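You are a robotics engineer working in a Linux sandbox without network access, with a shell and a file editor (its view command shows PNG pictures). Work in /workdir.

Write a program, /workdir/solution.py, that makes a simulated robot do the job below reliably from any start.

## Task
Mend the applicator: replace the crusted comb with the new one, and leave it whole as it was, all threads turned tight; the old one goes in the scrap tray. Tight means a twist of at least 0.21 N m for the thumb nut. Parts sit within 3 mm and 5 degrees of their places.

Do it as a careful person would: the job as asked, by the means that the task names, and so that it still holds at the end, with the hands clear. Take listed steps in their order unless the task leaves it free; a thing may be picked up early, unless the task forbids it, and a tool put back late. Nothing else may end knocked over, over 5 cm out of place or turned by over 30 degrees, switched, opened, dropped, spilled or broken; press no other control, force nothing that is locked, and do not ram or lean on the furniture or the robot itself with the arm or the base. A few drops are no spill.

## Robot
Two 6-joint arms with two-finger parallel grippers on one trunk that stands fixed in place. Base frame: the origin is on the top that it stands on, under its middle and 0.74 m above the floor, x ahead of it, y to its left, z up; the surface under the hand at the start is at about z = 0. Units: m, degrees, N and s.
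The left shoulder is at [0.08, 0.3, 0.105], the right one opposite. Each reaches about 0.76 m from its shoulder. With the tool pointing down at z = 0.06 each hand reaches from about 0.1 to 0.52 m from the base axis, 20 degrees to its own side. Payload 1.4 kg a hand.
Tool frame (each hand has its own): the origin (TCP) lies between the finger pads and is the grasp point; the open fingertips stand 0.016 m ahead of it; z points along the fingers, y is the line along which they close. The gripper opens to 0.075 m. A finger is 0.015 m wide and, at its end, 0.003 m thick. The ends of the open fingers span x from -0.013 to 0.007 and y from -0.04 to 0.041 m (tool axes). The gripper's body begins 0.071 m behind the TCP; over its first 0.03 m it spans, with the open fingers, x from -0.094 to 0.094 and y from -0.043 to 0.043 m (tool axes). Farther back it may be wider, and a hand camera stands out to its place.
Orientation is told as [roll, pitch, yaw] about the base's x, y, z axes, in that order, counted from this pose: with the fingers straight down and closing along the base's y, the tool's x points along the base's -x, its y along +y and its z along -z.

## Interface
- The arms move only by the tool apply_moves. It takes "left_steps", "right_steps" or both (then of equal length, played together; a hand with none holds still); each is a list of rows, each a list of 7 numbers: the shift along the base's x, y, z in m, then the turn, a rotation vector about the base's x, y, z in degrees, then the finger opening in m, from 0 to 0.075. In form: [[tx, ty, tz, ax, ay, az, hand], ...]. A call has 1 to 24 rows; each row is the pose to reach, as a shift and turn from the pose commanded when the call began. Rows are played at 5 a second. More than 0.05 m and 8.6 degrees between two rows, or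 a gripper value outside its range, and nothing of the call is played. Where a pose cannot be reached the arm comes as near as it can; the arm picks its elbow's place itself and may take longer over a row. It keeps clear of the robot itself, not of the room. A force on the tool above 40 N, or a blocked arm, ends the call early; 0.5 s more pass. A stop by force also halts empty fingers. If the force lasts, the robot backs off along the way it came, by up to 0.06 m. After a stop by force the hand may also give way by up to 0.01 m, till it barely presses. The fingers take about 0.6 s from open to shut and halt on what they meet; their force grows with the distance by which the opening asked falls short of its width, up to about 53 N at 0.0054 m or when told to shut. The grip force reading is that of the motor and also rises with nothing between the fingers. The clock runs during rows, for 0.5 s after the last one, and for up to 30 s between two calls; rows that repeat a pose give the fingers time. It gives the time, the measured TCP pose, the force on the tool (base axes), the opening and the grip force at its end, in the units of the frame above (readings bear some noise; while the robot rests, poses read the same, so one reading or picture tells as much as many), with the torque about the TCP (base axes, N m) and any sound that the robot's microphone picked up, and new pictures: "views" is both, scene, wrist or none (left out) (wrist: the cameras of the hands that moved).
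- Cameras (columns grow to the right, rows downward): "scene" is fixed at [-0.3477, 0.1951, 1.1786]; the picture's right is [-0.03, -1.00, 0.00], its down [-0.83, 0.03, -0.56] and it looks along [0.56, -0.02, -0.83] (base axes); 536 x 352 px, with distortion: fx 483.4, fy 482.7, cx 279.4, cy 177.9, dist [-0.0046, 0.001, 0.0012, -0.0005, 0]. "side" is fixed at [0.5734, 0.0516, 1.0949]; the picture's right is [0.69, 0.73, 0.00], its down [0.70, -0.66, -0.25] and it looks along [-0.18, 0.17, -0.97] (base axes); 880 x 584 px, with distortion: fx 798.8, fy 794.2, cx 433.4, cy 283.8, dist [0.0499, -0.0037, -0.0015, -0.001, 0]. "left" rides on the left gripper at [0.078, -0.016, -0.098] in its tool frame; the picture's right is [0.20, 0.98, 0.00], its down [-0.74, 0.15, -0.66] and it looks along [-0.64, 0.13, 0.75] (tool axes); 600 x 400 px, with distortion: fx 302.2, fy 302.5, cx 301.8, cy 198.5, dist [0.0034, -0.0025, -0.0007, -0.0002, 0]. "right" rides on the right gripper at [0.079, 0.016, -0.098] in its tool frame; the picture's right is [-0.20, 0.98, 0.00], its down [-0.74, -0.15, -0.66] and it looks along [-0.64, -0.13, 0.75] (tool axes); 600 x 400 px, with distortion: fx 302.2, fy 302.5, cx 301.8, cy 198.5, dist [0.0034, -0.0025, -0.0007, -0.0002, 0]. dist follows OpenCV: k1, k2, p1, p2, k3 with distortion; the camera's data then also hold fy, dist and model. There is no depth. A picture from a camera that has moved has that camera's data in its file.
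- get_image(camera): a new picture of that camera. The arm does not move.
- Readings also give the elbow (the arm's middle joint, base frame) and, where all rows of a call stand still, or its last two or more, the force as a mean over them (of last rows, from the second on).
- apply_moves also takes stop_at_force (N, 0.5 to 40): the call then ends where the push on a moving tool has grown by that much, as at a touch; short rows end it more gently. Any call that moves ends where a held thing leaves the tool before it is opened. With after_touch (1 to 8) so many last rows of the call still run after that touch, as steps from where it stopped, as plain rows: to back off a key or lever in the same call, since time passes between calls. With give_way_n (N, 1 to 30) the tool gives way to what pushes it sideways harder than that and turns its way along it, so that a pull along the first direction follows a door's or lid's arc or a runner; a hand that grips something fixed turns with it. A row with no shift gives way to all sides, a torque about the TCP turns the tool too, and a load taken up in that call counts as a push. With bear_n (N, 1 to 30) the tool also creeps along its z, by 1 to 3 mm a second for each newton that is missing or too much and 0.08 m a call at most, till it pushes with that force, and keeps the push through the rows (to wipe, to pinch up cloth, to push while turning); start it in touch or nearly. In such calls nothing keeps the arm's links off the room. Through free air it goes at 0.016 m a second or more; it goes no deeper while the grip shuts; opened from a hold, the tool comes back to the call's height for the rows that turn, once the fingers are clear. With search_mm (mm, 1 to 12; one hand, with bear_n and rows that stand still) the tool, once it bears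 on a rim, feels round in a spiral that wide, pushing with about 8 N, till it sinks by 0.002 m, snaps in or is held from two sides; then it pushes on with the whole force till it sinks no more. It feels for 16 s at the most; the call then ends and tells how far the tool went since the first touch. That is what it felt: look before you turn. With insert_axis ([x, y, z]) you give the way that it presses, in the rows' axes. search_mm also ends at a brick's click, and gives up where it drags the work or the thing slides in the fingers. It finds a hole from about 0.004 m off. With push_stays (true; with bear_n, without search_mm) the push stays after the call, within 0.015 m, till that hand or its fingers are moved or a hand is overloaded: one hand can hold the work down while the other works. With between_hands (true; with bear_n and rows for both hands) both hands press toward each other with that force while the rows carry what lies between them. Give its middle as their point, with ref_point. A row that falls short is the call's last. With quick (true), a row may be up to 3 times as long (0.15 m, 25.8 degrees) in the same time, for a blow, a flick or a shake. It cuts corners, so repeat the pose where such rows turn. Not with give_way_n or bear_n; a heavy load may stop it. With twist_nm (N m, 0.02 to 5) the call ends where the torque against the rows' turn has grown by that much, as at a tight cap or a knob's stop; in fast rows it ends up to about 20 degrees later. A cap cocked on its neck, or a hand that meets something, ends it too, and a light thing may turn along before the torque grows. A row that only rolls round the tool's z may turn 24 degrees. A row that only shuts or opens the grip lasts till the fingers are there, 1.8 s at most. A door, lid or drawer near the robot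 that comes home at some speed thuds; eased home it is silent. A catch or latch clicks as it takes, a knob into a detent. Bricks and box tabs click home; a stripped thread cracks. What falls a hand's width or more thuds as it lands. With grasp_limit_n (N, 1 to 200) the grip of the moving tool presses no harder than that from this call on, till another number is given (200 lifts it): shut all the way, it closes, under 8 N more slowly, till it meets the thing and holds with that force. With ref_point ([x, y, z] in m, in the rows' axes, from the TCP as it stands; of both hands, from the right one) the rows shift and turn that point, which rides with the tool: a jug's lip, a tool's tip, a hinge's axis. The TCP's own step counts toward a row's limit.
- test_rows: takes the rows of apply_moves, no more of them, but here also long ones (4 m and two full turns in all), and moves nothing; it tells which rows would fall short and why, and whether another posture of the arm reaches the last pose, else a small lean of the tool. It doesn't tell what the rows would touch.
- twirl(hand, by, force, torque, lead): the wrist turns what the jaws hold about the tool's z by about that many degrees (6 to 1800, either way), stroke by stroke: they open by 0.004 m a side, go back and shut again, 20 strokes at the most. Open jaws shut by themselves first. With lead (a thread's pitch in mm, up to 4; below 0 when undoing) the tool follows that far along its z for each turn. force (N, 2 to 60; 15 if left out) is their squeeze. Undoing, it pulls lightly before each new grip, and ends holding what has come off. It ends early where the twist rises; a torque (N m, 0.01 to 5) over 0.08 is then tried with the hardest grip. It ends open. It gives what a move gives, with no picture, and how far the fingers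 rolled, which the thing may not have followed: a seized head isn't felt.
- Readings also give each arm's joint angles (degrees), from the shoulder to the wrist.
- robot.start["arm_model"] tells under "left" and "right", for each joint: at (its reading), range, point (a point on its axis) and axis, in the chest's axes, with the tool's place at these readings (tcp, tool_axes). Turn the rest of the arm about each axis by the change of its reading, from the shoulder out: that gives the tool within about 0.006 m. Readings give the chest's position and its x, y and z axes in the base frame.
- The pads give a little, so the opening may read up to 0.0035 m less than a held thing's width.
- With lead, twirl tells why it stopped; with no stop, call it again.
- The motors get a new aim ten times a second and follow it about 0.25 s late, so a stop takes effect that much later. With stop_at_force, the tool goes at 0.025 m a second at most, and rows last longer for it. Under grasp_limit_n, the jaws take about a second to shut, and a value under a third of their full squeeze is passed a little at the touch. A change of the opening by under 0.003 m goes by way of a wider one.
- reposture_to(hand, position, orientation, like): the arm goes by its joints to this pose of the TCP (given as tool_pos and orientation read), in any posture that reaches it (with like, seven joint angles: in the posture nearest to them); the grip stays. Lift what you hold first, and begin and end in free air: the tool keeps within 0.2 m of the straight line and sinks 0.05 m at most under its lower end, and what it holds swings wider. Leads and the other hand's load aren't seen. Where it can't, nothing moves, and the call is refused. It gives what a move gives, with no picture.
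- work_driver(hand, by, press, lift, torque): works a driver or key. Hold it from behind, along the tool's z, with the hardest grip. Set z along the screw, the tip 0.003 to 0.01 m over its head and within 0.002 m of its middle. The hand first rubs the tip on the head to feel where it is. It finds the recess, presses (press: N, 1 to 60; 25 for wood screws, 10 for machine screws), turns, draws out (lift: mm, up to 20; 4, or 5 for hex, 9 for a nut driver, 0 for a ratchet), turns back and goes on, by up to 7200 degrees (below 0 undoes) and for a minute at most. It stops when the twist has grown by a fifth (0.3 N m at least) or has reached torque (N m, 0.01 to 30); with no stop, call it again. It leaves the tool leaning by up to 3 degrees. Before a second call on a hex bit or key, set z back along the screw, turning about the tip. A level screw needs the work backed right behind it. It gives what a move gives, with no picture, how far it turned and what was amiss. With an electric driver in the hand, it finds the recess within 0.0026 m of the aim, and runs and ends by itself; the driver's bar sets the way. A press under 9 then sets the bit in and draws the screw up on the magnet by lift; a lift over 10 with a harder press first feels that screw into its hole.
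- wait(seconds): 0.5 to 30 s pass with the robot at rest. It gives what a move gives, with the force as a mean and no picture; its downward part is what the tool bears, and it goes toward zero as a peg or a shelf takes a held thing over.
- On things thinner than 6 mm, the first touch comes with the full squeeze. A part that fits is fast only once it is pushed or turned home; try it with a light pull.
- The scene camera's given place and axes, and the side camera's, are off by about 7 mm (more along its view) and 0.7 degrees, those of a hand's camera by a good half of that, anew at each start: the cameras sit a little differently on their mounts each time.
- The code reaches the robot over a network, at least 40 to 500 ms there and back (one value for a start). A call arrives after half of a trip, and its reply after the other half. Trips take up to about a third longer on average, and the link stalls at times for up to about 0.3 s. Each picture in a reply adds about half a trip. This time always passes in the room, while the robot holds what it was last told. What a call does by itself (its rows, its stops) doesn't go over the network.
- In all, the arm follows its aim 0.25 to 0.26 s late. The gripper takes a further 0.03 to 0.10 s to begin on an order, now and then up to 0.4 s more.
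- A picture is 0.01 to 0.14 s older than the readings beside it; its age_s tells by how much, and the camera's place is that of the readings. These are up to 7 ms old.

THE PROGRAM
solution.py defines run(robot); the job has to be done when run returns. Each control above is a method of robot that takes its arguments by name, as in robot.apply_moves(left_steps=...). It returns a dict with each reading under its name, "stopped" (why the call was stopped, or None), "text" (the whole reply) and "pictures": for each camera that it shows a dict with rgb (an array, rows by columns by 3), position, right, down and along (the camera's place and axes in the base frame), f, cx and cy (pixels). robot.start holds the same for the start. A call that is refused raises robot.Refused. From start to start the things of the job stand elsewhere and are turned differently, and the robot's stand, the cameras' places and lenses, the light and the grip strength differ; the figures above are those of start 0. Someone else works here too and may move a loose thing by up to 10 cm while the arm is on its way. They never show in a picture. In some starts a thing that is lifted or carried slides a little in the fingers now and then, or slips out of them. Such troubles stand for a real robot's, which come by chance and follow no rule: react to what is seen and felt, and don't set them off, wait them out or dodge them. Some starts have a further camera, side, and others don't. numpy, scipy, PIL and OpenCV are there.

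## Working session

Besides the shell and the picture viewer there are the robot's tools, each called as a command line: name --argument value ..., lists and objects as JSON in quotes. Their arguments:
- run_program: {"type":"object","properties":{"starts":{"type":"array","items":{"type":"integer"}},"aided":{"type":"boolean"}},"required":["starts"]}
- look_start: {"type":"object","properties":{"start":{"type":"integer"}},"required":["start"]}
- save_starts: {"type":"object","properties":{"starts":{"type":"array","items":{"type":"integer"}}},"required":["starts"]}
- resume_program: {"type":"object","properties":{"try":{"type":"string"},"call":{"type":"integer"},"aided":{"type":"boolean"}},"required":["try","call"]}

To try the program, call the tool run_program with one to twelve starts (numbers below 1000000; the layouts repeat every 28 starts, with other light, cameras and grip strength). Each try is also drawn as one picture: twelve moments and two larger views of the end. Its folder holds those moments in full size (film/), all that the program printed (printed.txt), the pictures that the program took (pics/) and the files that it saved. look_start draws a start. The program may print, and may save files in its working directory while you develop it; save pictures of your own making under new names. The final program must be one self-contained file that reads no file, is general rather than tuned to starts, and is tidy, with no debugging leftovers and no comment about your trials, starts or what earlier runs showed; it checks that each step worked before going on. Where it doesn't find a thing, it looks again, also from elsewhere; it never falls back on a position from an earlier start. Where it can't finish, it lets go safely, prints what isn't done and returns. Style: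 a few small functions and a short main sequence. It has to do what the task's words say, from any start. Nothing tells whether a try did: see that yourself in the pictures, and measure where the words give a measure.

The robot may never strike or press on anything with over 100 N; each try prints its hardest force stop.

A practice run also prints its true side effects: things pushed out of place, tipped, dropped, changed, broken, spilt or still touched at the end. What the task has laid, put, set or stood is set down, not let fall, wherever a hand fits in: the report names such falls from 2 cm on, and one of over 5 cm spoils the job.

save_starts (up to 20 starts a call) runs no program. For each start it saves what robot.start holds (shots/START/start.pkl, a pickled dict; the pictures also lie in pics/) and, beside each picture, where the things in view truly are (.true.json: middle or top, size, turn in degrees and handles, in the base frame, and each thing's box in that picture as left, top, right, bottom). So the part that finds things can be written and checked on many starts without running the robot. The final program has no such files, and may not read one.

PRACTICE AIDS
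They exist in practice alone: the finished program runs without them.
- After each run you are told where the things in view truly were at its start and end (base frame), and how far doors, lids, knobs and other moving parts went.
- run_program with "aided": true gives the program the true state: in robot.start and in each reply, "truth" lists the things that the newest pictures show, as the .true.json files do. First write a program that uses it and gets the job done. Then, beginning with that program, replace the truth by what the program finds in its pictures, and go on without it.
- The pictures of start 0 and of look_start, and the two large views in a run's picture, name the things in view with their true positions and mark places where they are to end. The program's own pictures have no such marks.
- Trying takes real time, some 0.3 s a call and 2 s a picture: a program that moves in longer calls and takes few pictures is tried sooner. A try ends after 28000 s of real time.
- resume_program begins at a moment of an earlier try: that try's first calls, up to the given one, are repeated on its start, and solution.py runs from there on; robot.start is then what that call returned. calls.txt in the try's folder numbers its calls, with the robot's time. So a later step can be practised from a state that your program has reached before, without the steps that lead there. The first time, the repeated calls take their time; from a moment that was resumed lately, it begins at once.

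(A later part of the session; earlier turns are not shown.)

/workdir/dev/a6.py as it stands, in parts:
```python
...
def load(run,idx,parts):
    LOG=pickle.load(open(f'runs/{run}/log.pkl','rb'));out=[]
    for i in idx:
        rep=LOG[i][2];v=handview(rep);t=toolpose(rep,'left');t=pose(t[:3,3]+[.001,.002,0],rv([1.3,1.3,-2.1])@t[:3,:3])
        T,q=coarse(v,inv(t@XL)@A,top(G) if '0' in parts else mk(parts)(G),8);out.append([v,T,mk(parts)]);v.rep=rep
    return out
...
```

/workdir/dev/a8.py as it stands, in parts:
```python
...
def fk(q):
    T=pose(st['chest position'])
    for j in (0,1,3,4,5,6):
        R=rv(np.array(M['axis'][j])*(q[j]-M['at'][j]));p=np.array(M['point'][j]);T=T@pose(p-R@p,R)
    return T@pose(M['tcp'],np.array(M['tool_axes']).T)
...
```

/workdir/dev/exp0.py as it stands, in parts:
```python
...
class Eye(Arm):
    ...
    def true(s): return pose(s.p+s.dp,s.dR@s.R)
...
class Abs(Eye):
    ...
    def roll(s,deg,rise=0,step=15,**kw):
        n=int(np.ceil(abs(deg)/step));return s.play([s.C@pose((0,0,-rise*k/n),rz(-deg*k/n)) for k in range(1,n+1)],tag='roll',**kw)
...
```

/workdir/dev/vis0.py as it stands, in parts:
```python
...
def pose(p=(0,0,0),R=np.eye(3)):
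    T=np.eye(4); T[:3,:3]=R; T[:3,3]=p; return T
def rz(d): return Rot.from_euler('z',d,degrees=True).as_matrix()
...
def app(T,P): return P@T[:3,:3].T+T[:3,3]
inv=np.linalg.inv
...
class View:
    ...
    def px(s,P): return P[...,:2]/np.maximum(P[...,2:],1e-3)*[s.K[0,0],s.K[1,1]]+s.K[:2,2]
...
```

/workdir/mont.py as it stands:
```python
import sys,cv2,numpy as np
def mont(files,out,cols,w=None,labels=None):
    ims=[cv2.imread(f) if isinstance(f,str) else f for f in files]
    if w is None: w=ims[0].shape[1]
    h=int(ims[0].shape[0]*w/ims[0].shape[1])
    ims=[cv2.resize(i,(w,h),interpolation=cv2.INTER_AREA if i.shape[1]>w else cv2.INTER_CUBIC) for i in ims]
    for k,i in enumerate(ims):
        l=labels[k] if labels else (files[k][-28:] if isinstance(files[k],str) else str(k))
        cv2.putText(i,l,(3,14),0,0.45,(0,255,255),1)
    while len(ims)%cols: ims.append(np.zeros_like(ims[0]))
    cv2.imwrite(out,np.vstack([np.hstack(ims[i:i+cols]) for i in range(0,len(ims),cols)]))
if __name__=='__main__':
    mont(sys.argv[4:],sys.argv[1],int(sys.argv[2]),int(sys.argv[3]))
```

View /workdir/tmp/m1.png

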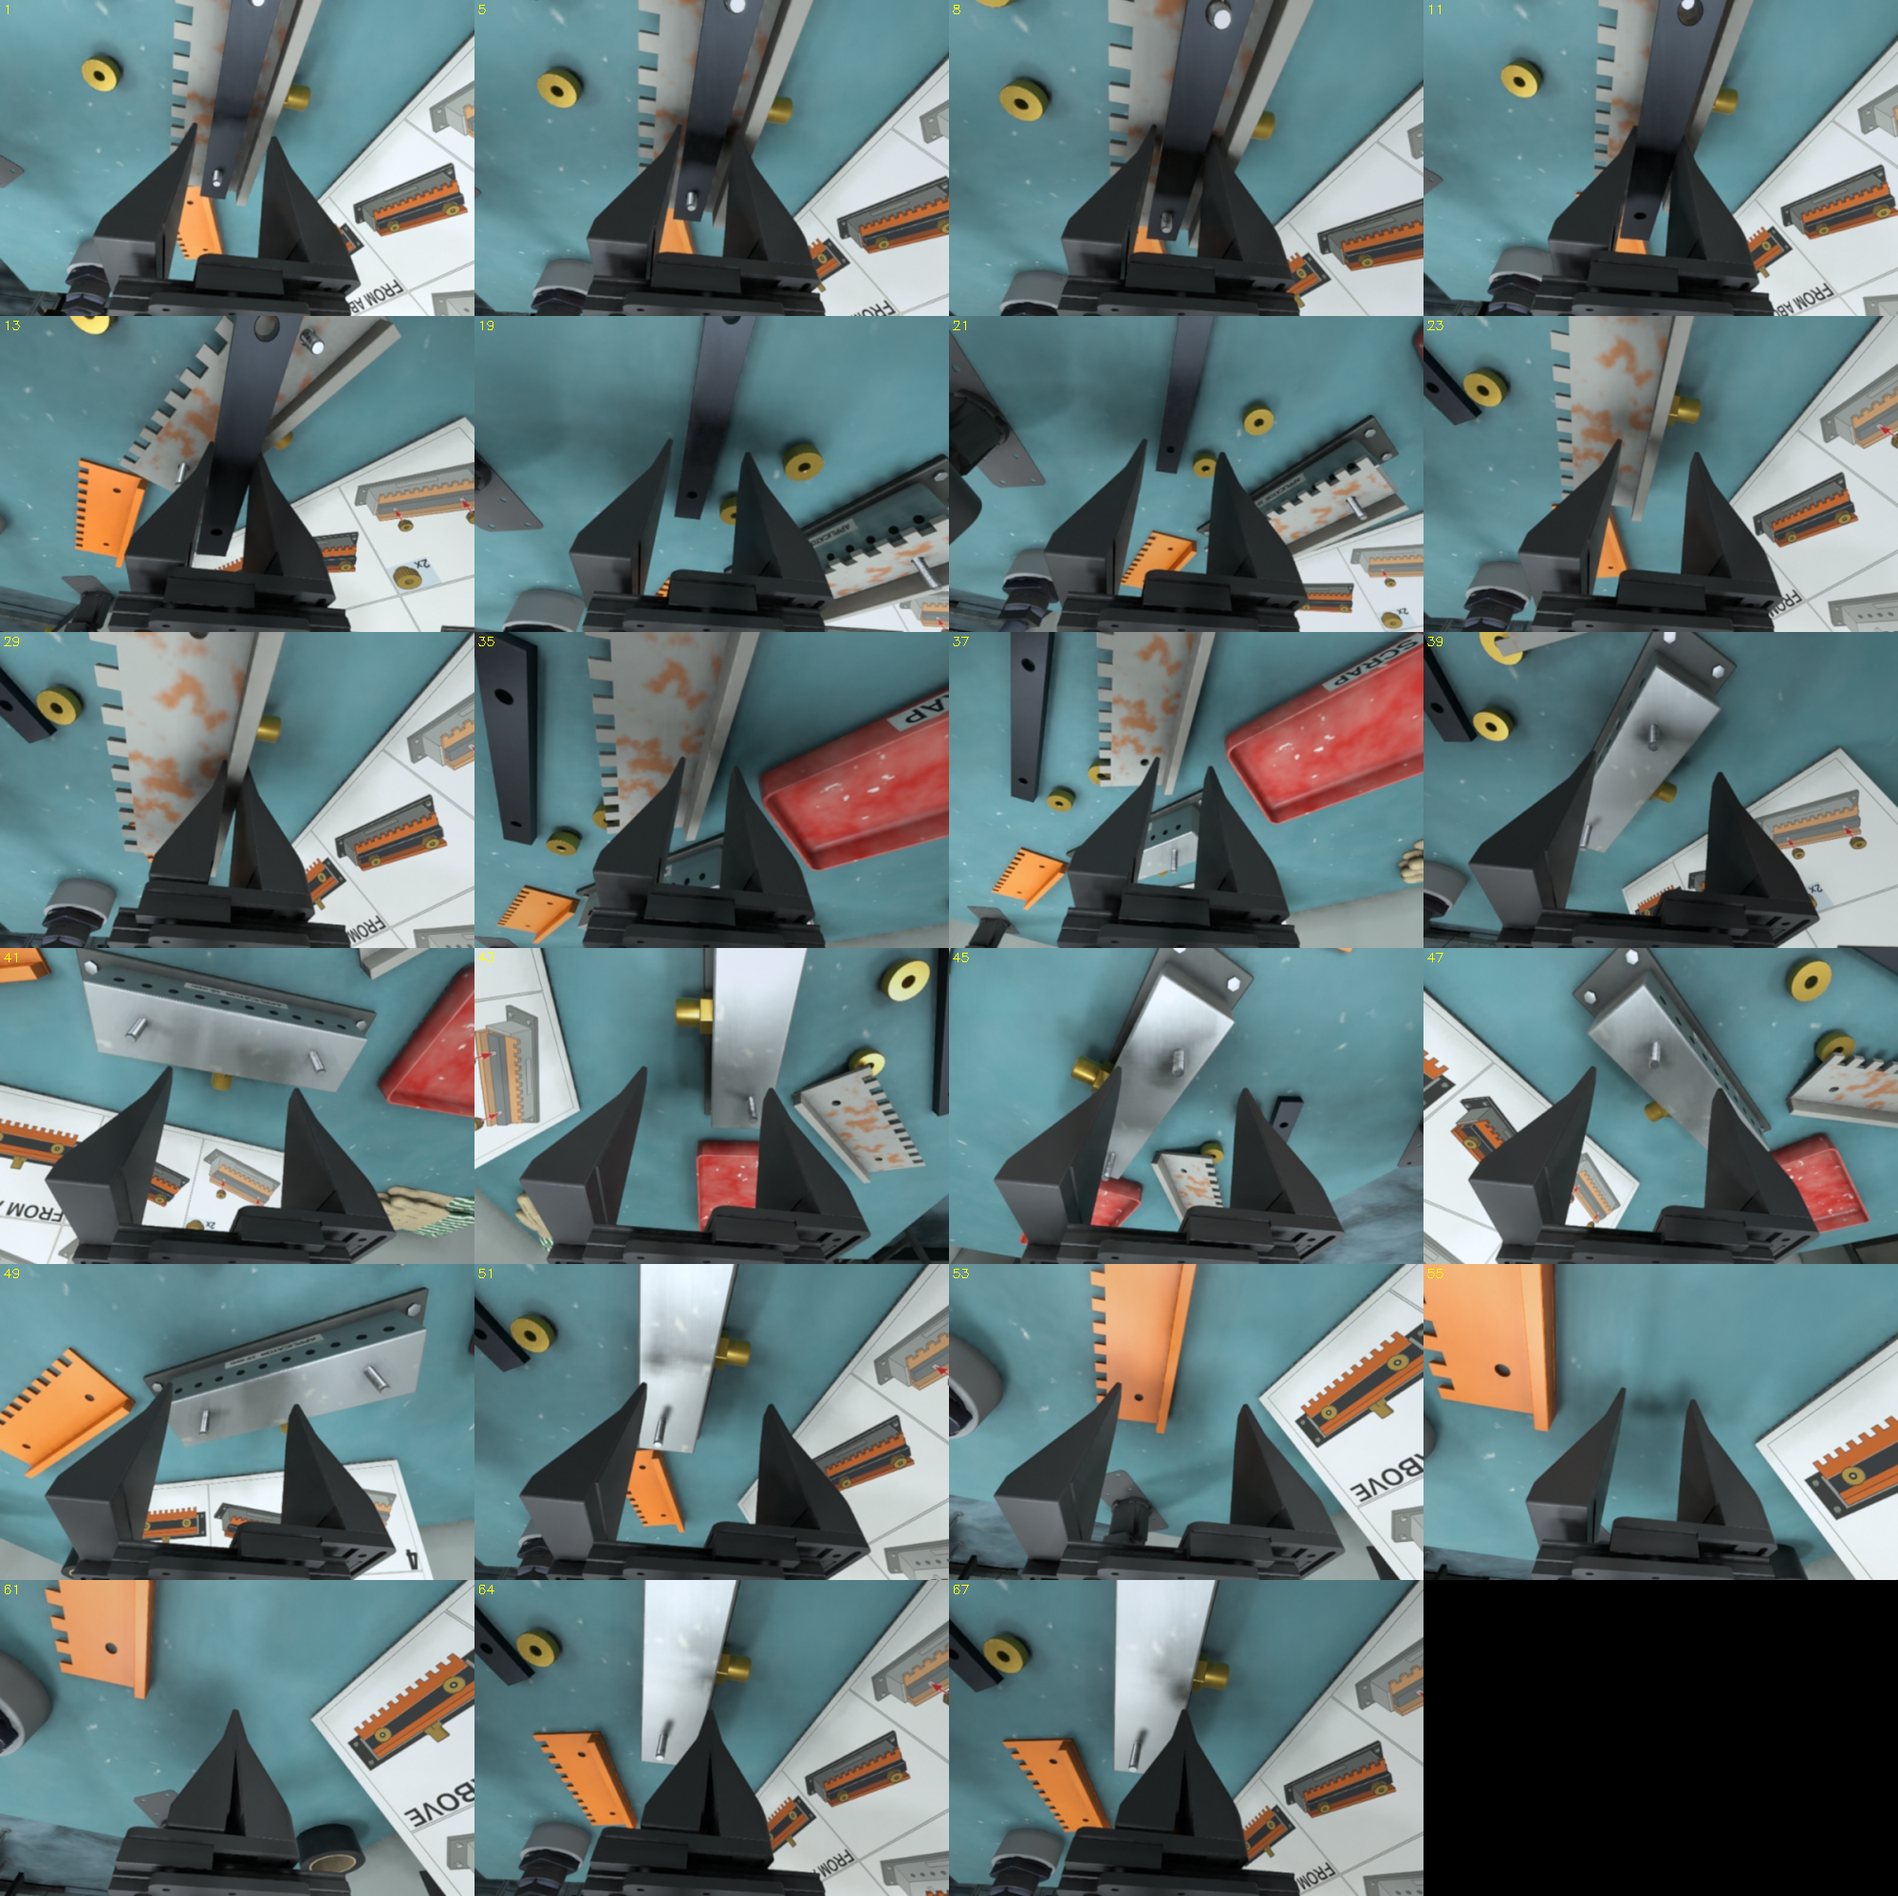

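```bash
mkdir -p /workdir/src; cd /workdir; cat > dev/b0.py <<'E'
import sys,json,pickle,numpy as np,cv2
sys.path.insert(0,'dev')
from vis0 import *
np.set_printoptions(suppress=True,linewidth=160,precision=2)
S={}
sizes=set()
for s in range(40):
    d=pickle.load(open(f'shots/{s}/start.pkl','rb'))
    for c,p in d['pictures'].items():
        v=View(p);th=json.load(open(f'shots/{s}/pics/000_{c}.true.json'))['things'];H,W=v.mask.shape
        L=np.log(cv2.GaussianBlur(v.rgb.astype(np.float32),(0,0),.7)+8)
        a=L[...,0]-L[...,1];b=L[...,2]-L[...,1]
        teal=(a<-.2)&(b<.15);ref=np.median(L[...,1][teal]) if teal.sum()>100 else np.median(L[...,1])
        def add(k,T,P):
            Q=app(inv(v.T)@T,np.array(P,float));uv=v.px(Q).round().astype(int)
            for (u,w),q in zip(uv,Q):
                if q[2]>0 and 0<=u<W and 0<=w<(H if c in('scene','side') else 150):S.setdefault((k,c=='scene',c=='side'),[]).append((a[w,u],b[w,u],L[w,u,1]-ref))
        for t in th:
            if 'centre' not in t: continue
            sizes.add((t['name'],tuple(t['size'])))
            T=pose(t['centre'],rz(t['yaw']));n=t['name']
            if n=='new comb':add(n,T,[(x,0,-.006) for x in(-.04,0,.04)]);add('table',T,[(x,y,-.011) for x in(-.04,.04) for y in(-.07,.08)])
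            if n=='thumb nut':add(n,T,[(.009,0,.009),(-.009,0,.009),(0,.009,.009),(0,-.009,.009)])
            if n=='clamp bar':add(n,T,[(x,0,.006) for x in(-.03,0,.03)])
            if n=='scrap tray':add(n,T,[(x,0,-.01) for x in(-.08,0,.08)])
            if n=='applicator leaflet':add(n,T,[(x,-.01,.11) for x in(.08,.12,.16)])
print(sizes)
for k in sorted(S):print(k,len(S[k]),*np.percentile(S[k],[3,25,50,75,97],axis=0).T)
E
python3 dev/b0.py
```

```text
{('scrap tray', (0.27, 0.14, 0.03)), ('clamp bar', (0.21, 0.026, 0.012)), ('new comb', (0.21, 0.08, 0.022)), ('applicator leaflet', (0.42, 0.193, 0.265)), ('work gloves', (0.27, 0.161, 0.026)), ('thumb nut', (0.03, 0.03, 0.018)), ('crusted comb', (0.21, 0.08, 0.022)), ('duct tape', (0.115, 0.115, 0.048))}
('applicator leaflet', False, True) 107 [-0.06 -0.01  0.    0.05  0.29] [-0.32 -0.1  -0.07 -0.05  0.  ] [-0.73  0.1   0.5   0.58  0.64]
('applicator leaflet', True, False) 120 [-0.11 -0.01  0.01  0.02  0.35] [-0.39 -0.08 -0.06 -0.03  0.01] [-0.62  0.43  0.58  0.63  0.7 ]
('clamp bar', False, False) 11 [-0.11 -0.08 -0.05 -0.05  0.05] [-0.05  0.    0.02  0.03  0.09] [-1.16 -0.89 -0.86 -0.81 -0.77]
('clamp bar', False, True) 120 [-0.12 -0.09 -0.07 -0.04  0.02] [-0.02  0.01  0.03  0.05  0.09] [-0.75 -0.48 -0.38 -0.26 -0.13]
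('clamp bar', True, False) 120 [-0.1  -0.07 -0.04  0.    0.13] [-0.2  -0.03  0.01  0.03  0.06] [-1.27 -1.13 -1.01 -0.85 -0.15]
('new comb', False, False) 3 [0.47 0.48 0.49 0.5  0.51] [-0.59 -0.57 -0.55 -0.53 -0.51] [0.22 0.24 0.26 0.27 0.28]
('new comb', False, True) 120 [0.33 0.46 0.52 0.55 0.59] [-0.78 -0.66 -0.55 -0.46 -0.32] [-0.01  0.08  0.15  0.21  0.29]
('new comb', True, False) 120 [0.21 0.5  0.56 0.58 0.62] [-1.04 -0.88 -0.79 -0.6  -0.21] [-0.63  0.04  0.09  0.15  0.27]
('scrap tray', False, False) 2 [0.07 0.2  0.34 0.49 0.61] [-0.08 -0.08 -0.07 -0.07 -0.07] [-0.98 -0.85 -0.71 -0.56 -0.44]
('scrap tray', False, True) 120 [-0.06  0.02  0.64  0.75  0.87] [-0.14 -0.1  -0.08 -0.04  0.01] [-0.83 -0.43 -0.37 -0.21  0.78]
('scrap tray', True, False) 120 [-0.08  0.09  0.67  0.8   0.98] [-0.18 -0.12 -0.09 -0.05  0.09] [-1.14 -0.59 -0.43 -0.23  0.45]
('table', False, False) 9 [-0.36 -0.34 -0.32 -0.32 -0.3 ] [-0.05 -0.04 -0.01 -0.    0.01] [-0.02  0.11  0.14  0.19  0.2 ]
('table', False, True) 160 [-0.38 -0.33 -0.31 -0.27 -0.06] [-0.06 -0.03 -0.01  0.02  0.08] [-0.13 -0.    0.05  0.1   0.22]
('table', True, False) 160 [-0.38 -0.34 -0.31 -0.26  0.04] [-0.11 -0.03 -0.01  0.02  0.04] [-0.52  0.01  0.07  0.12  0.53]
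('thumb nut', False, False) 23 [-0.28  0.11  0.17  0.22  0.31] [-1.12 -0.82 -0.78 -0.41 -0.03] [-1.24 -0.48  0.02  0.09  0.15]
('thumb nut', False, True) 320 [-0.06  0.01  0.07  0.13  0.19] [-0.75 -0.61 -0.43 -0.16  0.04] [-0.66 -0.05  0.38  0.63  0.84]
('thumb nut', True, False) 320 [-0.19  0.08  0.15  0.18  0.26] [-0.89 -0.69 -0.59 -0.27 -0.01] [-1.19 -0.6  -0.39 -0.16  0.28]
```

```bash
cd /workdir; cat > src/a_core.py <<'E'
"""Mend the applicator: nuts and bar off, crusted comb into the tray, new comb, bar and nuts on.

Things are spotted by their colour, then placed exactly by fitting their edges in a hand camera's
picture. The same fit learns how far the arm and its camera lie from what the readings say.
Lengths are in mm and angles in degrees; poses are 4x4 matrices.
"""
from itertools import product

import cv2
import numpy as np
from numpy.linalg import inv, norm
from scipy.spatial.transform import Rotation

RANDOM = np.random.default_rng(0)


class Failed(Exception):
    """A step did not work."""


# ---------------------------------------------------------------- poses

def pose(shift=(0, 0, 0), turn=(0, 0, 0)):
    """Poses from shifts and rotation vectors."""
    shift, turn = np.broadcast_arrays(np.asarray(shift, float), np.radians(turn))
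    T = np.zeros(shift.shape[:-1] + (4, 4))
    T[..., :3, :3] = Rotation.from_rotvec(turn.reshape(-1, 3).copy()).as_matrix().reshape(*turn.shape, 3)
    T[..., :3, 3], T[..., 3, 3] = shift, 1
    return T


def flat(x=0, y=0, z=0, yaw=0):
    """Level poses."""
    x, y, z, yaw = np.broadcast_arrays(x, y, z, yaw)
    return pose(np.stack([x, y, z], -1), yaw[..., None] * [0, 0, 1])


def yaw_of(T):
    return np.degrees(np.arctan2(T[..., 1, 0], T[..., 0, 0]))


def gap(a, b):
    """The shift and the turn that take pose b to pose a."""
    shift, R = (a - b)[..., :3, 3], a[..., :3, :3] @ b[..., :3, :3].swapaxes(-1, -2)
    turn = Rotation.from_matrix(R.reshape(-1, 3, 3)).as_rotvec().reshape(shift.shape)
    return np.concatenate([shift, np.degrees(turn)], -1)


def moved(T, points):
    return points @ T[..., :3, :3].swapaxes(-1, -2) + T[..., None, :3, 3]


def grid(*axes):
    return np.array(list(product(*axes)), float)


DOWN = pose(turn=(0, 180, 0))


# ---------------------------------------------------------------- shapes

def line(a, b, spacing=4):
    """Samples of an edge: rows of point and direction."""
    along = np.subtract(b, a)
    count = max(1, round(norm(along) / spacing))
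    return np.c_[a + np.outer((np.arange(count) + .5) / count, along), np.tile(along / norm(along), (count, 1))]


def ring(x, y, z, radius):
    a = np.linspace(0, 2 * np.pi, int(12 + 2.5 * radius), endpoint=False)
    return np.c_[x + radius * np.cos(a), y + radius * np.sin(a), z + 0 * a, -np.sin(a), np.cos(a), 0 * a]


def patch(x, y0, y1, z):
    return grid(np.linspace(-x, x, 9), np.linspace(y0, y1, 4), [z])


def border(x, y0, y1, z):
    return np.r_[grid(np.linspace(-x, x, 9), (y0, y1), [z]), grid((-x, x), np.linspace(y0, y1, 7)[1:-1], [z])]


class Shape:
    """Boxes (two corners), upright rods (x, y, foot, top, radius), further edges, and colour marks."""

    def __init__(self, boxes=(), rods=(), edges=(), marks=()):
        self.boxes, self.rods, self.marks = np.reshape(boxes, (-1, 2, 3)).astype(float), rods, marks
        self.edges = np.vstack([np.zeros((0, 6)), *edges, *self.box_edges()])
        self.blocks = np.reshape([*self.boxes, *([(x - r, y - r, a), (x + r, y + r, b)] for x, y, a, b, r in rods)],
                                 (-1, 2, 3))

    def box_edges(self):
        """Those edges of the boxes that are creases of the whole shape."""
        for box, axis, i, j in product(self.boxes, range(3), range(2), range(2)):
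            samples = line(*(box[np.roll([k, i, j], axis), range(3)] for k in range(2)))
            around = (samples[:, None, :3] + np.roll(grid([.01], (-.1, .1), (-.1, .1)), axis, 1))[:, :, None]
            filled = ((around > self.boxes[:, 0]) & (around < self.boxes[:, 1])).all(-1).any(-1)
            yield samples[filled.sum(1) % 2 == 1]

    def outline(self, eye):
        edges = [self.edges]
        for x, y, foot, top, r in self.rods:
            edges += [ring(x, y, foot, r), ring(x, y, top, r)]
            way = complex(eye[0] - x, eye[1] - y)
            for sign in (-1, 1):
                side = complex(x, y) + r * np.exp(1j * (np.angle(way) + sign * np.arccos(r / max(r, abs(way)))))
                edges.append(line((side.real, side.imag, foot), (side.real, side.imag, top), 2))
        return np.vstack(edges)

    def hides(self, points, eye, skin=.15):
        ray, hidden = eye - points + 1e-9, np.zeros(len(points), bool)
        for low, high in self.boxes:
            a, b = (low + skin - points) / ray, (high - skin - points) / ray
            hidden |= np.minimum(a, b).max(1).clip(0) < np.maximum(a, b).min(1).clip(None, 1)
        for x, y, foot, top, r in self.rods:
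            enter, leave = np.sort(([[foot + skin], [top - skin]] - points[:, 2]) / ray[:, 2], 0).clip(0)
            start, way = points[:, :2] - (x, y), ray[:, :2]
            nearest = np.clip(-(start * way).sum(1) / (way * way).sum(1), enter, leave)
            hidden |= (enter < leave) & (norm(start + nearest[:, None] * way, axis=1) < r - skin)
        return hidden

    def distance(self, points):
        outside = abs(points[..., None, :] - self.blocks.mean(1)) - np.ptp(self.blocks, axis=1) / 2
        return (norm(outside.clip(0), axis=-1) + outside.max(-1).clip(None, 0)).min(-1)


# Every origin is at the foot, midway between the holes; x runs along the part, y toward the comb's rib.
STUDS, STUD_TOP, PITCH = (-70, 70), 84, 1.25
COMB_SEAT, BAR_SEAT, NUT_SEAT = 55, 60, 72
BODY = Shape(
    boxes=[((-135, -30, 0), (135, 44.3, 7.6)), ((-109.4, -21.6, 7.6), (109.4, 35.4, 54.8))],
    rods=[(x, 0, COMB_SEAT, STUD_TOP, 3.7) for x in STUDS],
    edges=[ring(x, y, 11.5, 4.7) for x in (-123, 123) for y in (-17.5, 31.5)],
    marks=[('brass', .5, np.r_[ring(-70, 0, 88, 9), ring(70, 0, 88, 9)][::4, :3]),
           ('brass', .1, grid((-4, 4), (48, 58), [32])), ('dark', .2, patch(45, -6, 6, 72)),
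           ('table', -.8, patch(118, -26, 32, 30)), ('table', .3, border(160, -70, 70, 25)),
           ('brass', -.6, grid((-100, -40, -20, 20, 40, 100), (-12, 12), [88]))])
FITTING = Shape(rods=[(0, 0, 45, 65, 10)])
COMB = Shape(
    boxes=[((-105, -35, 0), (105, 34, 4.8)), ((-105, 24, 0), (105, 34, 21.5)),
           *(((x - 5, -46, 0), (x + 5, -34, 4.8)) for x in range(-100, 101, 20))],
    edges=[ring(x, 0, 4.8, 5) for x in STUDS],
    marks=[('own', .8, patch(100, -32, 30, 7)), ('own', -.8, border(114, -52, 44, 10)),
           ('table', .2, border(120, -60, 55, 8))])
BAR = Shape(
    boxes=[((-105, -13, 0), (105, 13, 12))], edges=[ring(x, 0, 12, 5) for x in STUDS],
    marks=[('own', .7, patch(100, -9, 9, 8)), ('own', -.6, border(114, -24, 24, 6)),
           ('table', .3, border(118, -28, 28, 6))])
NUT = Shape(
    rods=[(0, 0, 7, 18, 14.6)], edges=[ring(0, 0, 18, 4.4)],
    marks=[('own', .8, ring(0, 0, 14, 10)[::2, :3]), ('own', -.8, ring(0, 0, 12, 22)[::4, :3]),
           ('table', .2, ring(0, 0, 10, 27)[::5, :3])])
TRAY_FLOOR = 4
TRAY = Shape(
    boxes=[((-135, -70, 0), (135, 70, TRAY_FLOOR)), *(((-135, y, 0), (135, y + 3, 30)) for y in (-70, 67)),
           *(((x, -70, 0), (x + 3, 70, 30)) for x in (-135, 132))],
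    marks=[('own', .9, patch(126, -62, 62, 17)), ('own', -.8, border(146, -82, 82, 17)),
           ('table', -.8, patch(126, -62, 62, 17)), ('table', .1, border(160, -95, 95, 15))])
BOARD = pose((0, -96, 0), (70, 0, 0))
LEAFLET = Shape(
    boxes=[((-210, z * .36 - 96, z), (210, 96 - z * .36, z + 27)) for z in range(0, 265, 27)],
    marks=[('own', .4, moved(BOARD, patch(170, 40, 240, 0))), ('own', .5, moved(BOARD, border(202, 8, 272, 0))),
           ('own', -.4, moved(BOARD, border(220, -10, 292, 0))), ('table', -.8, moved(BOARD, patch(202, 8, 272, 0))),
           ('table', .3, moved(BOARD, patch(200, -25, -8, 0)))])

# The outlines of the left hand's shut fingers as its camera sees them, in tool axes; the right hand mirrors them.
FINGERS = (np.array([[-10.04, -24.54, -61.67], [5.73, -24.86, -61.41], [5.77, -24.79, -53.61], [5.64, -7.29, -11.48],
                     [5.34, -2.39, 16.81], [2.98, -.1, 18.62], [-11.94, .36, 9.53], [-55.28, -2.36, -39.51]]),
           np.array([[-46.23, 2.16, -29.42], [-7.05, .11, 14.83], [4.61, .43, 16.3], [5.97, 2.64, 15.68],
                     [6.12, 7.32, -11.58], [5.68, 23.18, -48.25], [4.21, 24.9, -67.68]]))


# ---------------------------------------------------------------- pictures

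# Bounds on log(red / green), log(blue / green) and log(green / the table's green).
COLOURS = {'table': ((-9, -.19), (-.25, .25), (-9, 9)), 'orange': ((.3, 9), (-9, -.24), (-.7, 9)),
           'red': ((.3, 9), (-.25, .3), (-9, 9)), 'brass': ((-.12, .33), (-9, -.18), (-9, 9)),
           'white': ((-.17, .15), (-.2, .15), (.15, 9)), 'dark': ((-.19, .15), (-.15, .2), (-9, -.05)),
           'grey': ((-.17, .35), (-.35, .12), (-.25, .5))}


class View:
    """An undistorted picture with its camera's pose, its colours and its gradients."""

    def __init__(self, picture):
        self.pose = pose(1000 * np.array(picture['position']))
        self.pose[:3, :3] = np.transpose([picture['right'], picture['down'], picture['along']])
        self.focal = np.array([picture['f'], picture.get('fy', picture['f'])])
        self.centre = np.array([picture['cx'], picture['cy']])
        lens = np.vstack([np.c_[np.diag(self.focal), self.centre], [0, 0, 1]])
        rgb = cv2.undistort(np.float32(picture['rgb']), lens, np.array(picture.get('dist', [0] * 5), float))
        smooth = cv2.GaussianBlur(16 * np.sqrt(rgb + 10), (0, 0), .8)
        self.gradients = [cv2.Sobel(smooth, cv2.CV_32F, *order) / 8 for order in ((1, 0), (0, 1))]
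        red, green, blue = cv2.split(2 * np.log(smooth))
        tones = red - green, blue - green, green - np.median(green[red - green <= max(-.2, (red - green).min())])
        self.colours = {name: np.prod([(np.minimum(tone - low, high - tone) / .1 + .5).clip(0, 1)
                                       for tone, (low, high) in zip(tones, bounds)], 0)
                        for name, bounds in COLOURS.items()}
        self.open = np.pad(np.ones(np.subtract(red.shape, 6), np.uint8), 3)

    def pixels(self, points):
        return points[..., :2] / points[..., 2:].clip(1) * self.focal + self.centre

    def index(self, pixels):
        rows, columns = self.open.shape
        return (pixels[..., 1] + .5).clip(0, rows - 1).astype(int), (pixels[..., 0] + .5).clip(0, columns - 1).astype(int)

    def colour_at(self, colour, points):
        at = self.index(self.pixels(moved(inv(self.pose), points)))
        return self.colours[colour][at] * self.open[at]

    def likeness(self, thing, poses):
        """How well the colours agree with the thing lying at each of these poses: about 1 at best."""
        return sum(weight * self.colour_at(thing.colour if colour == 'own' else colour, moved(poses, points)).mean(-1)
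                   for colour, weight, points in thing.shape.marks)

    def spot(self, thing, allowed):
        """The likeness and the pose of the thing's likeliest place on the table."""
        colour, _, points = thing.shape.marks[0]
        cells = np.mgrid[-50:900:4., -650:750:4., :1].reshape(3, -1).T + [0, 0, points[:, 2].mean()]
        cells = cells[self.colour_at(thing.colour if colour == 'own' else colour, cells) > .5]
        cells = cells[allowed(cells)]
        if not len(cells):
            return 0, None
        yaws = RANDOM.uniform(-180, 180, 6000)
        offsets = moved(flat(yaw=yaws), RANDOM.choice(points, 6000)[:, None])[:, 0]
        tries = np.c_[(RANDOM.choice(cells, 6000) - offsets) * [1, 1, 0], yaws]
        tries = tries[np.argsort(-self.likeness(thing, flat(*tries.T)))[:40]]
        for spread in (14, 10, 7, 4, 2):
            near = tries[:, None] + RANDOM.normal(0, spread, (40, 40, 4)) * [1, 1, 0, .6]
            near[:, 0], near[:, 1] = tries, tries + [0, 0, 0, 180]
            scores = self.likeness(thing, flat(*np.moveaxis(near, -1, 0)))
            tries = near[range(40), scores.argmax(1)]
        return scores.max(), flat(*tries[scores.max(1).argmax()])

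    def edge_strength(self, pixels, normals):
        """How sharply the colour changes across these normals (one for each row of pixels)."""
        gx, gy = (cv2.remap(g, np.float32(pixels), None, cv2.INTER_LINEAR) for g in self.gradients)
        nx, ny = np.float32(normals).T[..., None, None]
        return (norm(gx * nx + gy * ny, axis=-1) - norm(gx * ny - gy * nx, axis=-1)).clip(0) * self.open[self.index(pixels)]

    def nearest_edges(self, pixels, normals, reach):
        """How far along each normal the likeliest edge lies, and how clear it is."""
        steps = np.arange(-reach, reach + .01, .25)
        strength = self.edge_strength(pixels[:, None] + steps[:, None] * normals[:, None], normals)
        strength = cv2.GaussianBlur(strength, (9, 1), 1.5)
        peaks = strength[:, 1:-1] * (strength[:, 1:-1] >= strength[:, :-2]) * (strength[:, 1:-1] > strength[:, 2:])
        best = (peaks / (peaks + 4) * np.exp(-1.4 * (steps[1:-1] / reach) ** 2)).argmax(1)
        peak = peaks[range(len(best)), best]
        return steps[1:-1][best], peak ** 2 / (peak ** 2 + 9)


# ---------------------------------------------------------------- what is known

class Belief:
    """Corrections to all poses, six numbers for each, with their joint covariance."""

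    def __init__(self):
        self.mean, self.cov = np.zeros(0), np.zeros((0, 0))

    def add(self, doubt):
        self.mean, self.cov = np.pad(self.mean, (0, 6)), np.pad(self.cov, (0, 6))
        slot = slice(len(self.mean) - 6, len(self.mean))
        self.loosen(slot, doubt)
        return slot

    def loosen(self, slot, doubt):
        self.cov[slot, slot] += np.diag(np.square(doubt) + np.full(6, 1e-6))

    def forget(self, slot, doubt):
        self.mean[slot] = self.cov[slot] = self.cov[:, slot] = 0
        self.loosen(slot, doubt)


class Thing:
    """A shape at an uncertain pose, on the table (no parent), on another thing, or in a hand."""

    def __init__(self, belief, name, shape=None, colour=None):
        self.belief, self.name, self.shape, self.colour = belief, name, shape, colour
        self.slot, self.parent, self.rest = belief.add(0), None, None

    def put(self, parent, rest, doubt):
        self.parent, self.rest = parent, rest
        self.belief.forget(self.slot, doubt)
        return self

    def local(self, state=None):
        own = (self.belief.mean if state is None else state)[..., self.slot]
        return self.rest @ pose(own[..., :3], own[..., 3:])

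    def pose(self, state=None):
        return self.parent.pose(state) @ self.local(state) if self.parent else self.local(state)


class EdgeFit:
    """Fits the edges of some things to a hand camera's picture, within what the belief allows."""
    NOISE = 2.

    def __init__(self, view, camera, things, blockers):
        self.view, self.camera, self.things, self.blockers = view, camera, things, blockers
        self.belief = camera.belief
        self.prior = inv(self.belief.cov)

    def visible(self, state):
        camera, edges = self.camera.pose(state), []
        blockers = [(other.shape, inv(other.pose(state)) @ camera) for other in self.blockers]
        for thing in self.things:
            T = inv(camera) @ thing.pose(state)
            outline = thing.shape.outline(inv(T)[:3, 3])
            points = moved(T, outline[:, :3])
            shown = (points[:, 2] > 20) & (self.view.open[self.view.index(self.view.pixels(points))] > 0)
            for shape, eye in blockers:
                shown &= ~shape.hides(moved(eye, points), eye[:3, 3])
            edges.append(outline[shown])
        return edges

    def project(self, edges, states, along=0.):
        to_camera = inv(self.camera.pose(states))
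        return np.concatenate([self.view.pixels(moved(to_camera @ thing.pose(states), e[:, :3] + along * e[:, 3:]))
                               for thing, e in zip(self.things, edges)], -2)

    def normals(self, edges, state):
        tangents = self.project(edges, state, .1) - self.project(edges, state)
        return tangents[:, ::-1] * [-1, 1] / (norm(tangents, axis=1, keepdims=True) + 1e-12)

    def guesses(self, count=8):
        """The believed state, and the best of many drawn around it."""
        mean, root = self.belief.mean, np.linalg.cholesky(self.belief.cov)
        edges = self.visible(mean)
        edges = [e[::1 + sum(map(len, edges)) // 250] for e in edges]
        if sum(map(len, edges)) < 12:
            return [mean]
        normals = self.normals(edges, mean)

        def scores(draws):
            strength = self.view.edge_strength(self.project(edges, mean + draws @ root.T).swapaxes(0, 1), normals)
            return (strength / (strength + 4)).mean(0)
        draws = RANDOM.normal(0, 1.3, (5000, len(mean)))
        spread = self.project(edges, mean + draws[:50] @ root.T).std(0).mean()
        if spread < 2:
            return [mean]
        draws = draws[:int(60 * spread ** 2)]
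        draws = draws[np.argsort(-scores(draws))[:3 * count]]
        for pixels in (4, 2):
            near = draws[:, None] + RANDOM.normal(0, min(.5, pixels / spread), (len(draws), 40, len(mean)))
            near[:, 0] = draws
            score = scores(near.reshape(-1, len(mean))).reshape(len(draws), -1)
            draws = near[range(len(draws)), score.argmax(1)]
        return [mean, *(mean + draws[np.argsort(-score.max(1))[:min(count, int(spread / 2))]] @ root.T)]

    def refine(self, state):
        """An iterated Kalman update from this guess: its merit, the share of edges met, mean and covariance."""
        for reach in (7, 5, 3, 2, 2):
            edges = self.visible(state)
            if sum(map(len, edges)) < 12:
                return -np.inf, 0, None, None
            normals = self.normals(edges, state)
            pixels = self.project(edges, state + 1e-3 * np.eye(len(state) + 1, len(state), -1))
            slopes = ((pixels[1:] - pixels[0]) * normals).sum(-1).T / 1e-3
            offsets, clearness = self.view.nearest_edges(pixels[0], normals, reach)
            misses = offsets
            for _ in range(4):
                weights = clearness / (1 + (4 * misses / reach) ** 2) / self.NOISE ** 2
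                information = self.prior + slopes.T * weights @ slopes
                step = np.linalg.solve(information, slopes.T @ (weights * offsets) + self.prior @ (self.belief.mean - state))
                misses = offsets - slopes @ step
            state = state + step
        met, change = clearness * np.exp(-misses ** 2), state - self.belief.mean
        return (met - .3).sum() - change @ self.prior @ change / 2, met.mean(), state, inv(information)

    def apply(self, least):
        """Takes the best fit into the belief if it meets at least this share of the edges."""
        _, self.share, mean, cov = max(map(self.refine, self.guesses()), key=lambda fit: fit[0])
        if self.share >= least:
            self.belief.mean, self.belief.cov = mean, (cov + cov.T) / 2
        return self.share >= least
E
cat > dev/b1.py <<'E'
import sys,json,pickle,time
exec(open('src/a_core.py').read())
np.set_printoptions(suppress=True,linewidth=160,precision=2)
B=Belief()
things={'applicator leaflet':Thing(B,'l',LEAFLET,'white'),'clamp bar':Thing(B,'a',BODY),'new comb':Thing(B,'c',COMB,'orange'),'scrap tray':Thing(B,'t',TRAY,'red')}
t0=time.time()
for s in range(int(sys.argv[1]),int(sys.argv[2])):
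    d=pickle.load(open(f'shots/{s}/start.pkl','rb'));th={}
    for c in d['pictures']: th.update({t['name']:t for t in json.load(open(f'shots/{s}/pics/000_{c}.true.json'))['things']})
    out=''
    for c in('scene','side'):
        v=View(d['pictures'][c])
        for n,t in things.items():
            sc,T=v.spot(t,lambda c:np.ones(len(c),bool))
            if T is None: out+=' none';continue
            e=norm(T[:2,3]-1000*np.array(th[n]['centre'][:2]));a=(yaw_of(T)-th[n]['yaw']+180)%360-180
            if t.name=='t':a=(a+90)%180-90
            out+=' %s%s %.2f %3.0f %4.0f'%('*' if e>45 or 12<abs(a)<168 else ' ',t.name,sc,e,a)
        out+=' |'
    print('%2d'%s,out)
print(time.time()-t0)
E
export OMP_NUM_THREADS=1; python3 dev/b1.py 0 20 > tmp/o1 & python3 dev/b1.py 20 40 > tmp/o2; wait; cat tmp/o1 tmp/o2
```

```text
 0   l 0.74  41   -2  a 0.99  16   -0  c 0.92  13   -2  t 0.61  13   -1 |  l 0.83  13    0  a 0.99  14    1  c 1.00  10 -180  t 0.94  20    0 |
 1   l 1.00  38   -0  a 0.99  33   -4  c 1.00  27   -2  t 0.56  33   -6 |  l 1.03   5   -1  a 0.99   3   -2  c 1.00   6   -0  t 0.90   4    0 |
 2   l 0.68  15   -2  a 1.06   9    3 *c 0.61  52   -1  t 0.93  12   -0 | *l 0.68 439   -0  a 1.05   8   -2  c 0.94   6 -179  t 0.70  19    2 |
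 3   l 0.86  33   -1  a 1.05  20   -0  c 1.00  18  177  t 0.29  27    3 |  l 0.93  10   -1  a 1.06  11   -0  c 0.99   5    0  t 0.53   3   -4 |
 4   l 1.04  12   -0  a 0.89   7   -8  c 0.79  13   -1  t 0.46  11   -0 |  l 0.91   5    1  a 0.70   1    9  c 0.70   6    0  t 0.63   4   -0 |
 5   l 0.93  19   -3  a 0.80   7   -2  c 0.84  10  180  t 0.48  37   -4 | *l 0.67 327    8  a 1.09   6   -2  c 1.00   9    1  t 0.68   3    2 |
 6   l 0.92  16   -0  a 0.85  12  177  c 0.97  13 -175  t 0.57  14    4 |  l 0.75  12   -1  a 1.07   7   -1  c 0.99  14 -179  t 0.72  19    0 |
 7   l 0.82  21    0  a 0.99  18   -1 *c 0.71  53 -180  t 0.82  19   -5 |  l 0.91   8   -1  a 1.06   8   -1  c 1.00   4    1  t 0.67   8   -5 |
 8  *l 0.69 325  104  a 0.97   4   -6  c 1.00   4 -180  t 0.50  23   -2 | *l 0.69 329    5  a 1.04  13   -0  c 0.96  17   -1  t 0.72  30   -0 |
 9   l 0.77  25   -0  a 0.95  18   -6  c 1.00  10   -1  t 0.42   5    2 | *l 0.82  73  179  a 1.10  11    4  c 0.99  17   -0  t 0.72  16    3 |
10  *l 0.67 131   -1  a 1.07   8    2  c 0.99   4 -179  t 0.70   5   -0 |  l 0.98  10    0  a 1.04   7   -1 *c 0.73  52 -177  t 0.68  12    0 |
11   l 0.81  27   -1  a 0.96  10   -7  c 0.72   9    1  t 0.75  25    1 |  l 0.61   6    0  a 1.01  16    3  c 1.00  14   -1  t 0.64   5   -4 |
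12   l 0.79  22   -3  a 0.96  11   -2  c 0.66  17   -4  t 0.77  22   -3 |  l 0.82   9   -2  a 1.10  10   -5  c 1.00   5  179  t 0.60  18    2 |
13  *l 0.71 240  109  a 1.01  21   -2  c 0.99  17    0  t 0.47   8   -1 |  l 0.62  28  179  a 0.86  11   -2  c 1.00   8  180  t 0.75   7   -1 |
14  *l 0.72 306    5  a 1.03   8   -5  c 0.90  14  180  t 1.00  12    1 |  l 1.00   4   -0  a 1.07   7   -0  c 0.97   5   -1  t 0.68  13   -2 |
15   l 0.98  17    1  a 0.90   7   -3  c 0.75  20  169  t 0.79  12   -3 |  l 1.04   9   -0  a 1.02  11   -0 *c 0.64  50   -5  t 0.74   7   -2 |
16   l 0.78  32   -2  a 0.94  13   -3  c 0.79  28   -0  t 0.90  18   -3 |  l 0.87  17   -2  a 1.08  16   -3  c 0.99   8   -0  t 0.64  31    0 |
17  *l 0.67 326   -4  a 0.98  26   -2  c 0.94  30    0  t 1.00  20    1 |  l 0.94  11    2  a 0.75  13    8  c 0.94   9   -5  t 0.37  19   -2 |
18   l 0.96  12    0  a 1.06  11    0  c 0.92  13   -1  t 0.53  14   -3 |  l 0.82  24 -180  a 0.89  11   -2  c 0.95  11   -1  t 0.87  10    1 |
19   l 0.93   6   -1  a 0.90  13    2  c 0.99   7   -2 *t 0.46  39  -12 |  l 0.88   7   -0  a 1.06   9   -0  c 1.00   4  180  t 0.62  12   -4 |
15.418212890625
20  *l 0.74 372    2  a 0.97  16    5  c 0.72  31    2  t 0.99   5    2 | *l 0.71  59  180  a 1.01   5    3  c 0.99   8   -2  t 0.77  20    2 |
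21  *l 0.69 490   61  a 0.96   6   -3  c 0.89   4   -3  t 0.82   5    2 |  l 0.88  19   -0  a 1.05   9    0  c 0.96  16    1  t 0.76  23    3 |
22  *l 0.68 556   53  a 0.97  10   -4  c 0.99   9  180  t 0.82  14    0 |  l 0.86   7   -0  a 1.03   9   -3  c 1.00   2 -179  t 0.69  13    1 |
23   l 0.94   4   -0  a 1.09  11    1  c 0.99   9    0  t 0.45   2   -1 |  l 0.82  14    0  a 1.08  13    1  c 1.00  10 -177  t 0.88  17   -0 |
24   l 0.87  36   -2  a 0.99  32   -0  c 0.79  26  180  t 0.77  32   -1 |  l 1.03  17   -1  a 1.06  16   -3  c 0.95   9 -180  t 0.61  18    0 |
25  *l 0.75  51   -4  a 0.98  24   -7  c 0.59  26  179  t 0.77  21    0 |  l 0.65   8    1  a 1.10   4    2  c 0.97  13   -1  t 0.70   7    4 |
26  *l 0.69 431   60  a 0.98   2   -2  c 0.84  29  178  t 0.80   4   -0 | *l 0.57 125   -1  a 1.01  19    1  c 0.90  17  179  t 0.73   8    3 |
27   l 0.85  29    0  a 1.10   1    0  c 1.00  12  179  t 0.61  12    3 |  l 0.99   7   -0  a 1.01   6   -1  c 1.00  10    0  t 0.75  10   -1 |
28   l 0.87   6   -0  a 0.83  16   -2  c 0.76  10 -179  t 0.71  39   -1 | *l 0.73  52   -1  a 0.82   4    1  c 0.99   4    0  t 0.97   9   -0 |
29   l 1.00  14    0  a 1.07  10   -3  c 1.00  13   -2  t 0.19  17    5 |  l 1.01   6   -1  a 1.00   9   -4  c 1.00   9    0  t 0.90  12    1 |
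30  *l 0.74  52    0  a 0.99  12    5  c 0.62  35 -176  t 0.82   6    1 | *l 0.71 128   90  a 1.00   7    0  c 0.99   9  180  t 0.84  25   -4 |
31  *l 0.64 413 -140  a 0.97   5   -7  c 0.99  12  179  t 0.88  12    1 |  l 0.95   4   -1  a 1.10   9   -1  c 1.00   2  178  t 0.55  10    3 |
32   l 0.98   3    1  a 0.83   9   -6  c 0.63  28   -0  t 0.78  16   -2 |  l 0.73   2    0  a 0.90   8    6  c 0.98   6  179  t 0.88   8    1 |
33   l 0.88  19   -2  a 1.01  23   -1  c 0.98  20   -2  t 0.54  27    1 |  l 0.69  11   -1  a 0.81   9    3  c 1.00   5  180  t 0.81  10    1 |
34   l 0.93  16    1  a 0.96  14   -1  c 0.91  13 -178 *t 0.42  74  -79 |  l 0.71  15   -1  a 0.94   4    6  c 1.00   7    0  t 0.78  19   -1 |
35   l 0.76  15    1  a 1.00   6   -3 *c 0.65  74    4  t 0.82   7   -2 |  l 0.73   5    0  a 0.82  11    4  c 1.00  10    0  t 0.84   8   -2 |
36  *l 0.76  58   -2  a 0.98  20   -7  c 0.99  12    1  t 0.41  24   -0 | *l 0.70 319    4  a 0.93  14    2  c 0.99  13  180  t 0.97  22   -3 |
37   l 0.76  27    1  a 0.87  20   -1  c 0.66  19    2  t 0.95  14    1 |  l 0.70   5  179  a 0.85   7    1  c 0.98   8   -1  t 0.97   8   -2 |
38   l 0.99  11   -1  a 0.86   4   -2  c 0.91   8  178  t 0.51  13    0 |  l 1.02   7   -3  a 1.08  18   -6  c 0.93  16  179  t 0.62  31   -2 |
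39   l 0.88  14   -0  a 0.99   3   -0  c 0.85   5  178  t 0.74   9   -5 |  l 0.82  12   -3  a 1.07  14   -2  c 0.97   9  179  t 0.79   5   -5 |
15.439422845840454
```

```bash
cd /workdir; cat > dev/b2.py <<'E'
import sys,json,pickle,time
sys.path.insert(0,'.')
from mont import mont
exec(open('src/a_core.py').read())
ims=[]
for s in (14,10,15,4,24,29):
    d=pickle.load(open(f'shots/{s}/start.pkl','rb'));th={t['name']:t for t in json.load(open(f'shots/{s}/pics/000_side.true.json'))['things']}['applicator leaflet']
    v=View(d['pictures']['side']);T=inv(v.pose)@flat(th['centre'][0]*1000,th['centre'][1]*1000,0,th['yaw'])@BOARD
    X,Y=np.meshgrid(np.arange(-250,250),np.arange(320,-40,-1));P=np.stack([X,Y,0*X],-1)
    im=cv2.remap(d['pictures']['side']['rgb'][...,::-1].copy(),np.float32(v.pixels(moved(T,P))),None,1)
    o=v.colours['orange'][v.index(v.pixels(moved(T,P)))]>.5
    n,lab,st,c=cv2.connectedComponentsWithStats(np.uint8(o));print([(int(x-250),int(320-y),int(a)) for (x,y),a in zip(c[1:],st[1:,4]) if a>100])
    im[o]=(255,0,255);ims.append(im)
mont(ims,'tmp/m1.png',3,500)
E
python3 dev/b2.py
```

```text
[(-3, 235, 2299), (126, 221, 382), (-5, 106, 259), (-10, 86, 1073), (127, 84, 1264), (127, 60, 1348)]
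[(-2, 226, 2426), (0, 93, 299), (-5, 72, 1084), (134, 70, 1281), (135, 45, 1384)]
[(-7, 245, 2277), (-2, 115, 204), (-7, 94, 990), (129, 94, 1182), (130, 69, 1254)]
[(-2, 241, 2437), (-4, 107, 323), (-9, 85, 1067), (34, 94, 104), (127, 85, 1189), (128, 59, 1377)]
[(-13, 241, 2360), (-14, 111, 244), (-18, 90, 962), (119, 88, 1117), (119, 63, 1242)]
[(4, 240, 2330), (2, 110, 253), (-2, 90, 994), (135, 87, 1170), (135, 63, 1250)]
```

View /workdir/tmp/m1.png

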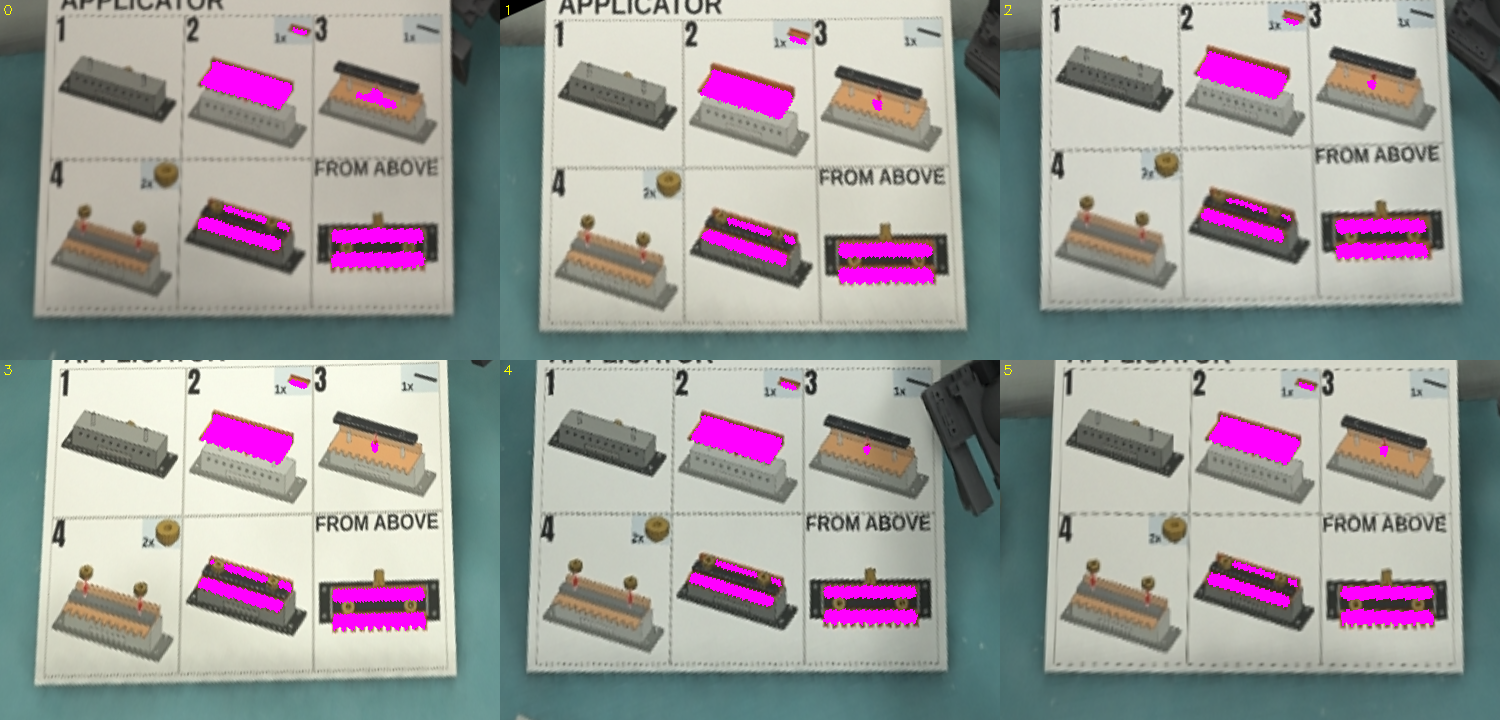

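```bash
cd /workdir; sed -i 's/^BOARD = .*/BOARD = pose((0, -96, 2), (54, 0, 0))/' src/a_core.py; python3 dev/b2.py
```

```text
[(-9, 198, 2147), (126, 185, 360), (-7, 86, 219), (-13, 70, 911), (127, 68, 1072), (127, 48, 1124)]
[(1, 187, 2275), (0, 74, 256), (-4, 57, 900), (138, 55, 1055), (137, 34, 1121)]
[(1, 204, 2164), (1, 92, 173), (-4, 75, 839), (136, 75, 999), (135, 55, 1039)]
[(-8, 190, 2242), (-7, 80, 262), (-11, 63, 846), (129, 63, 959), (130, 43, 1051)]
[(-13, 202, 2199), (-14, 90, 214), (-18, 73, 803), (121, 70, 946), (121, 50, 1035)]
[(0, 199, 2157), (1, 88, 210), (-3, 72, 836), (137, 69, 975), (136, 49, 1033)]
```

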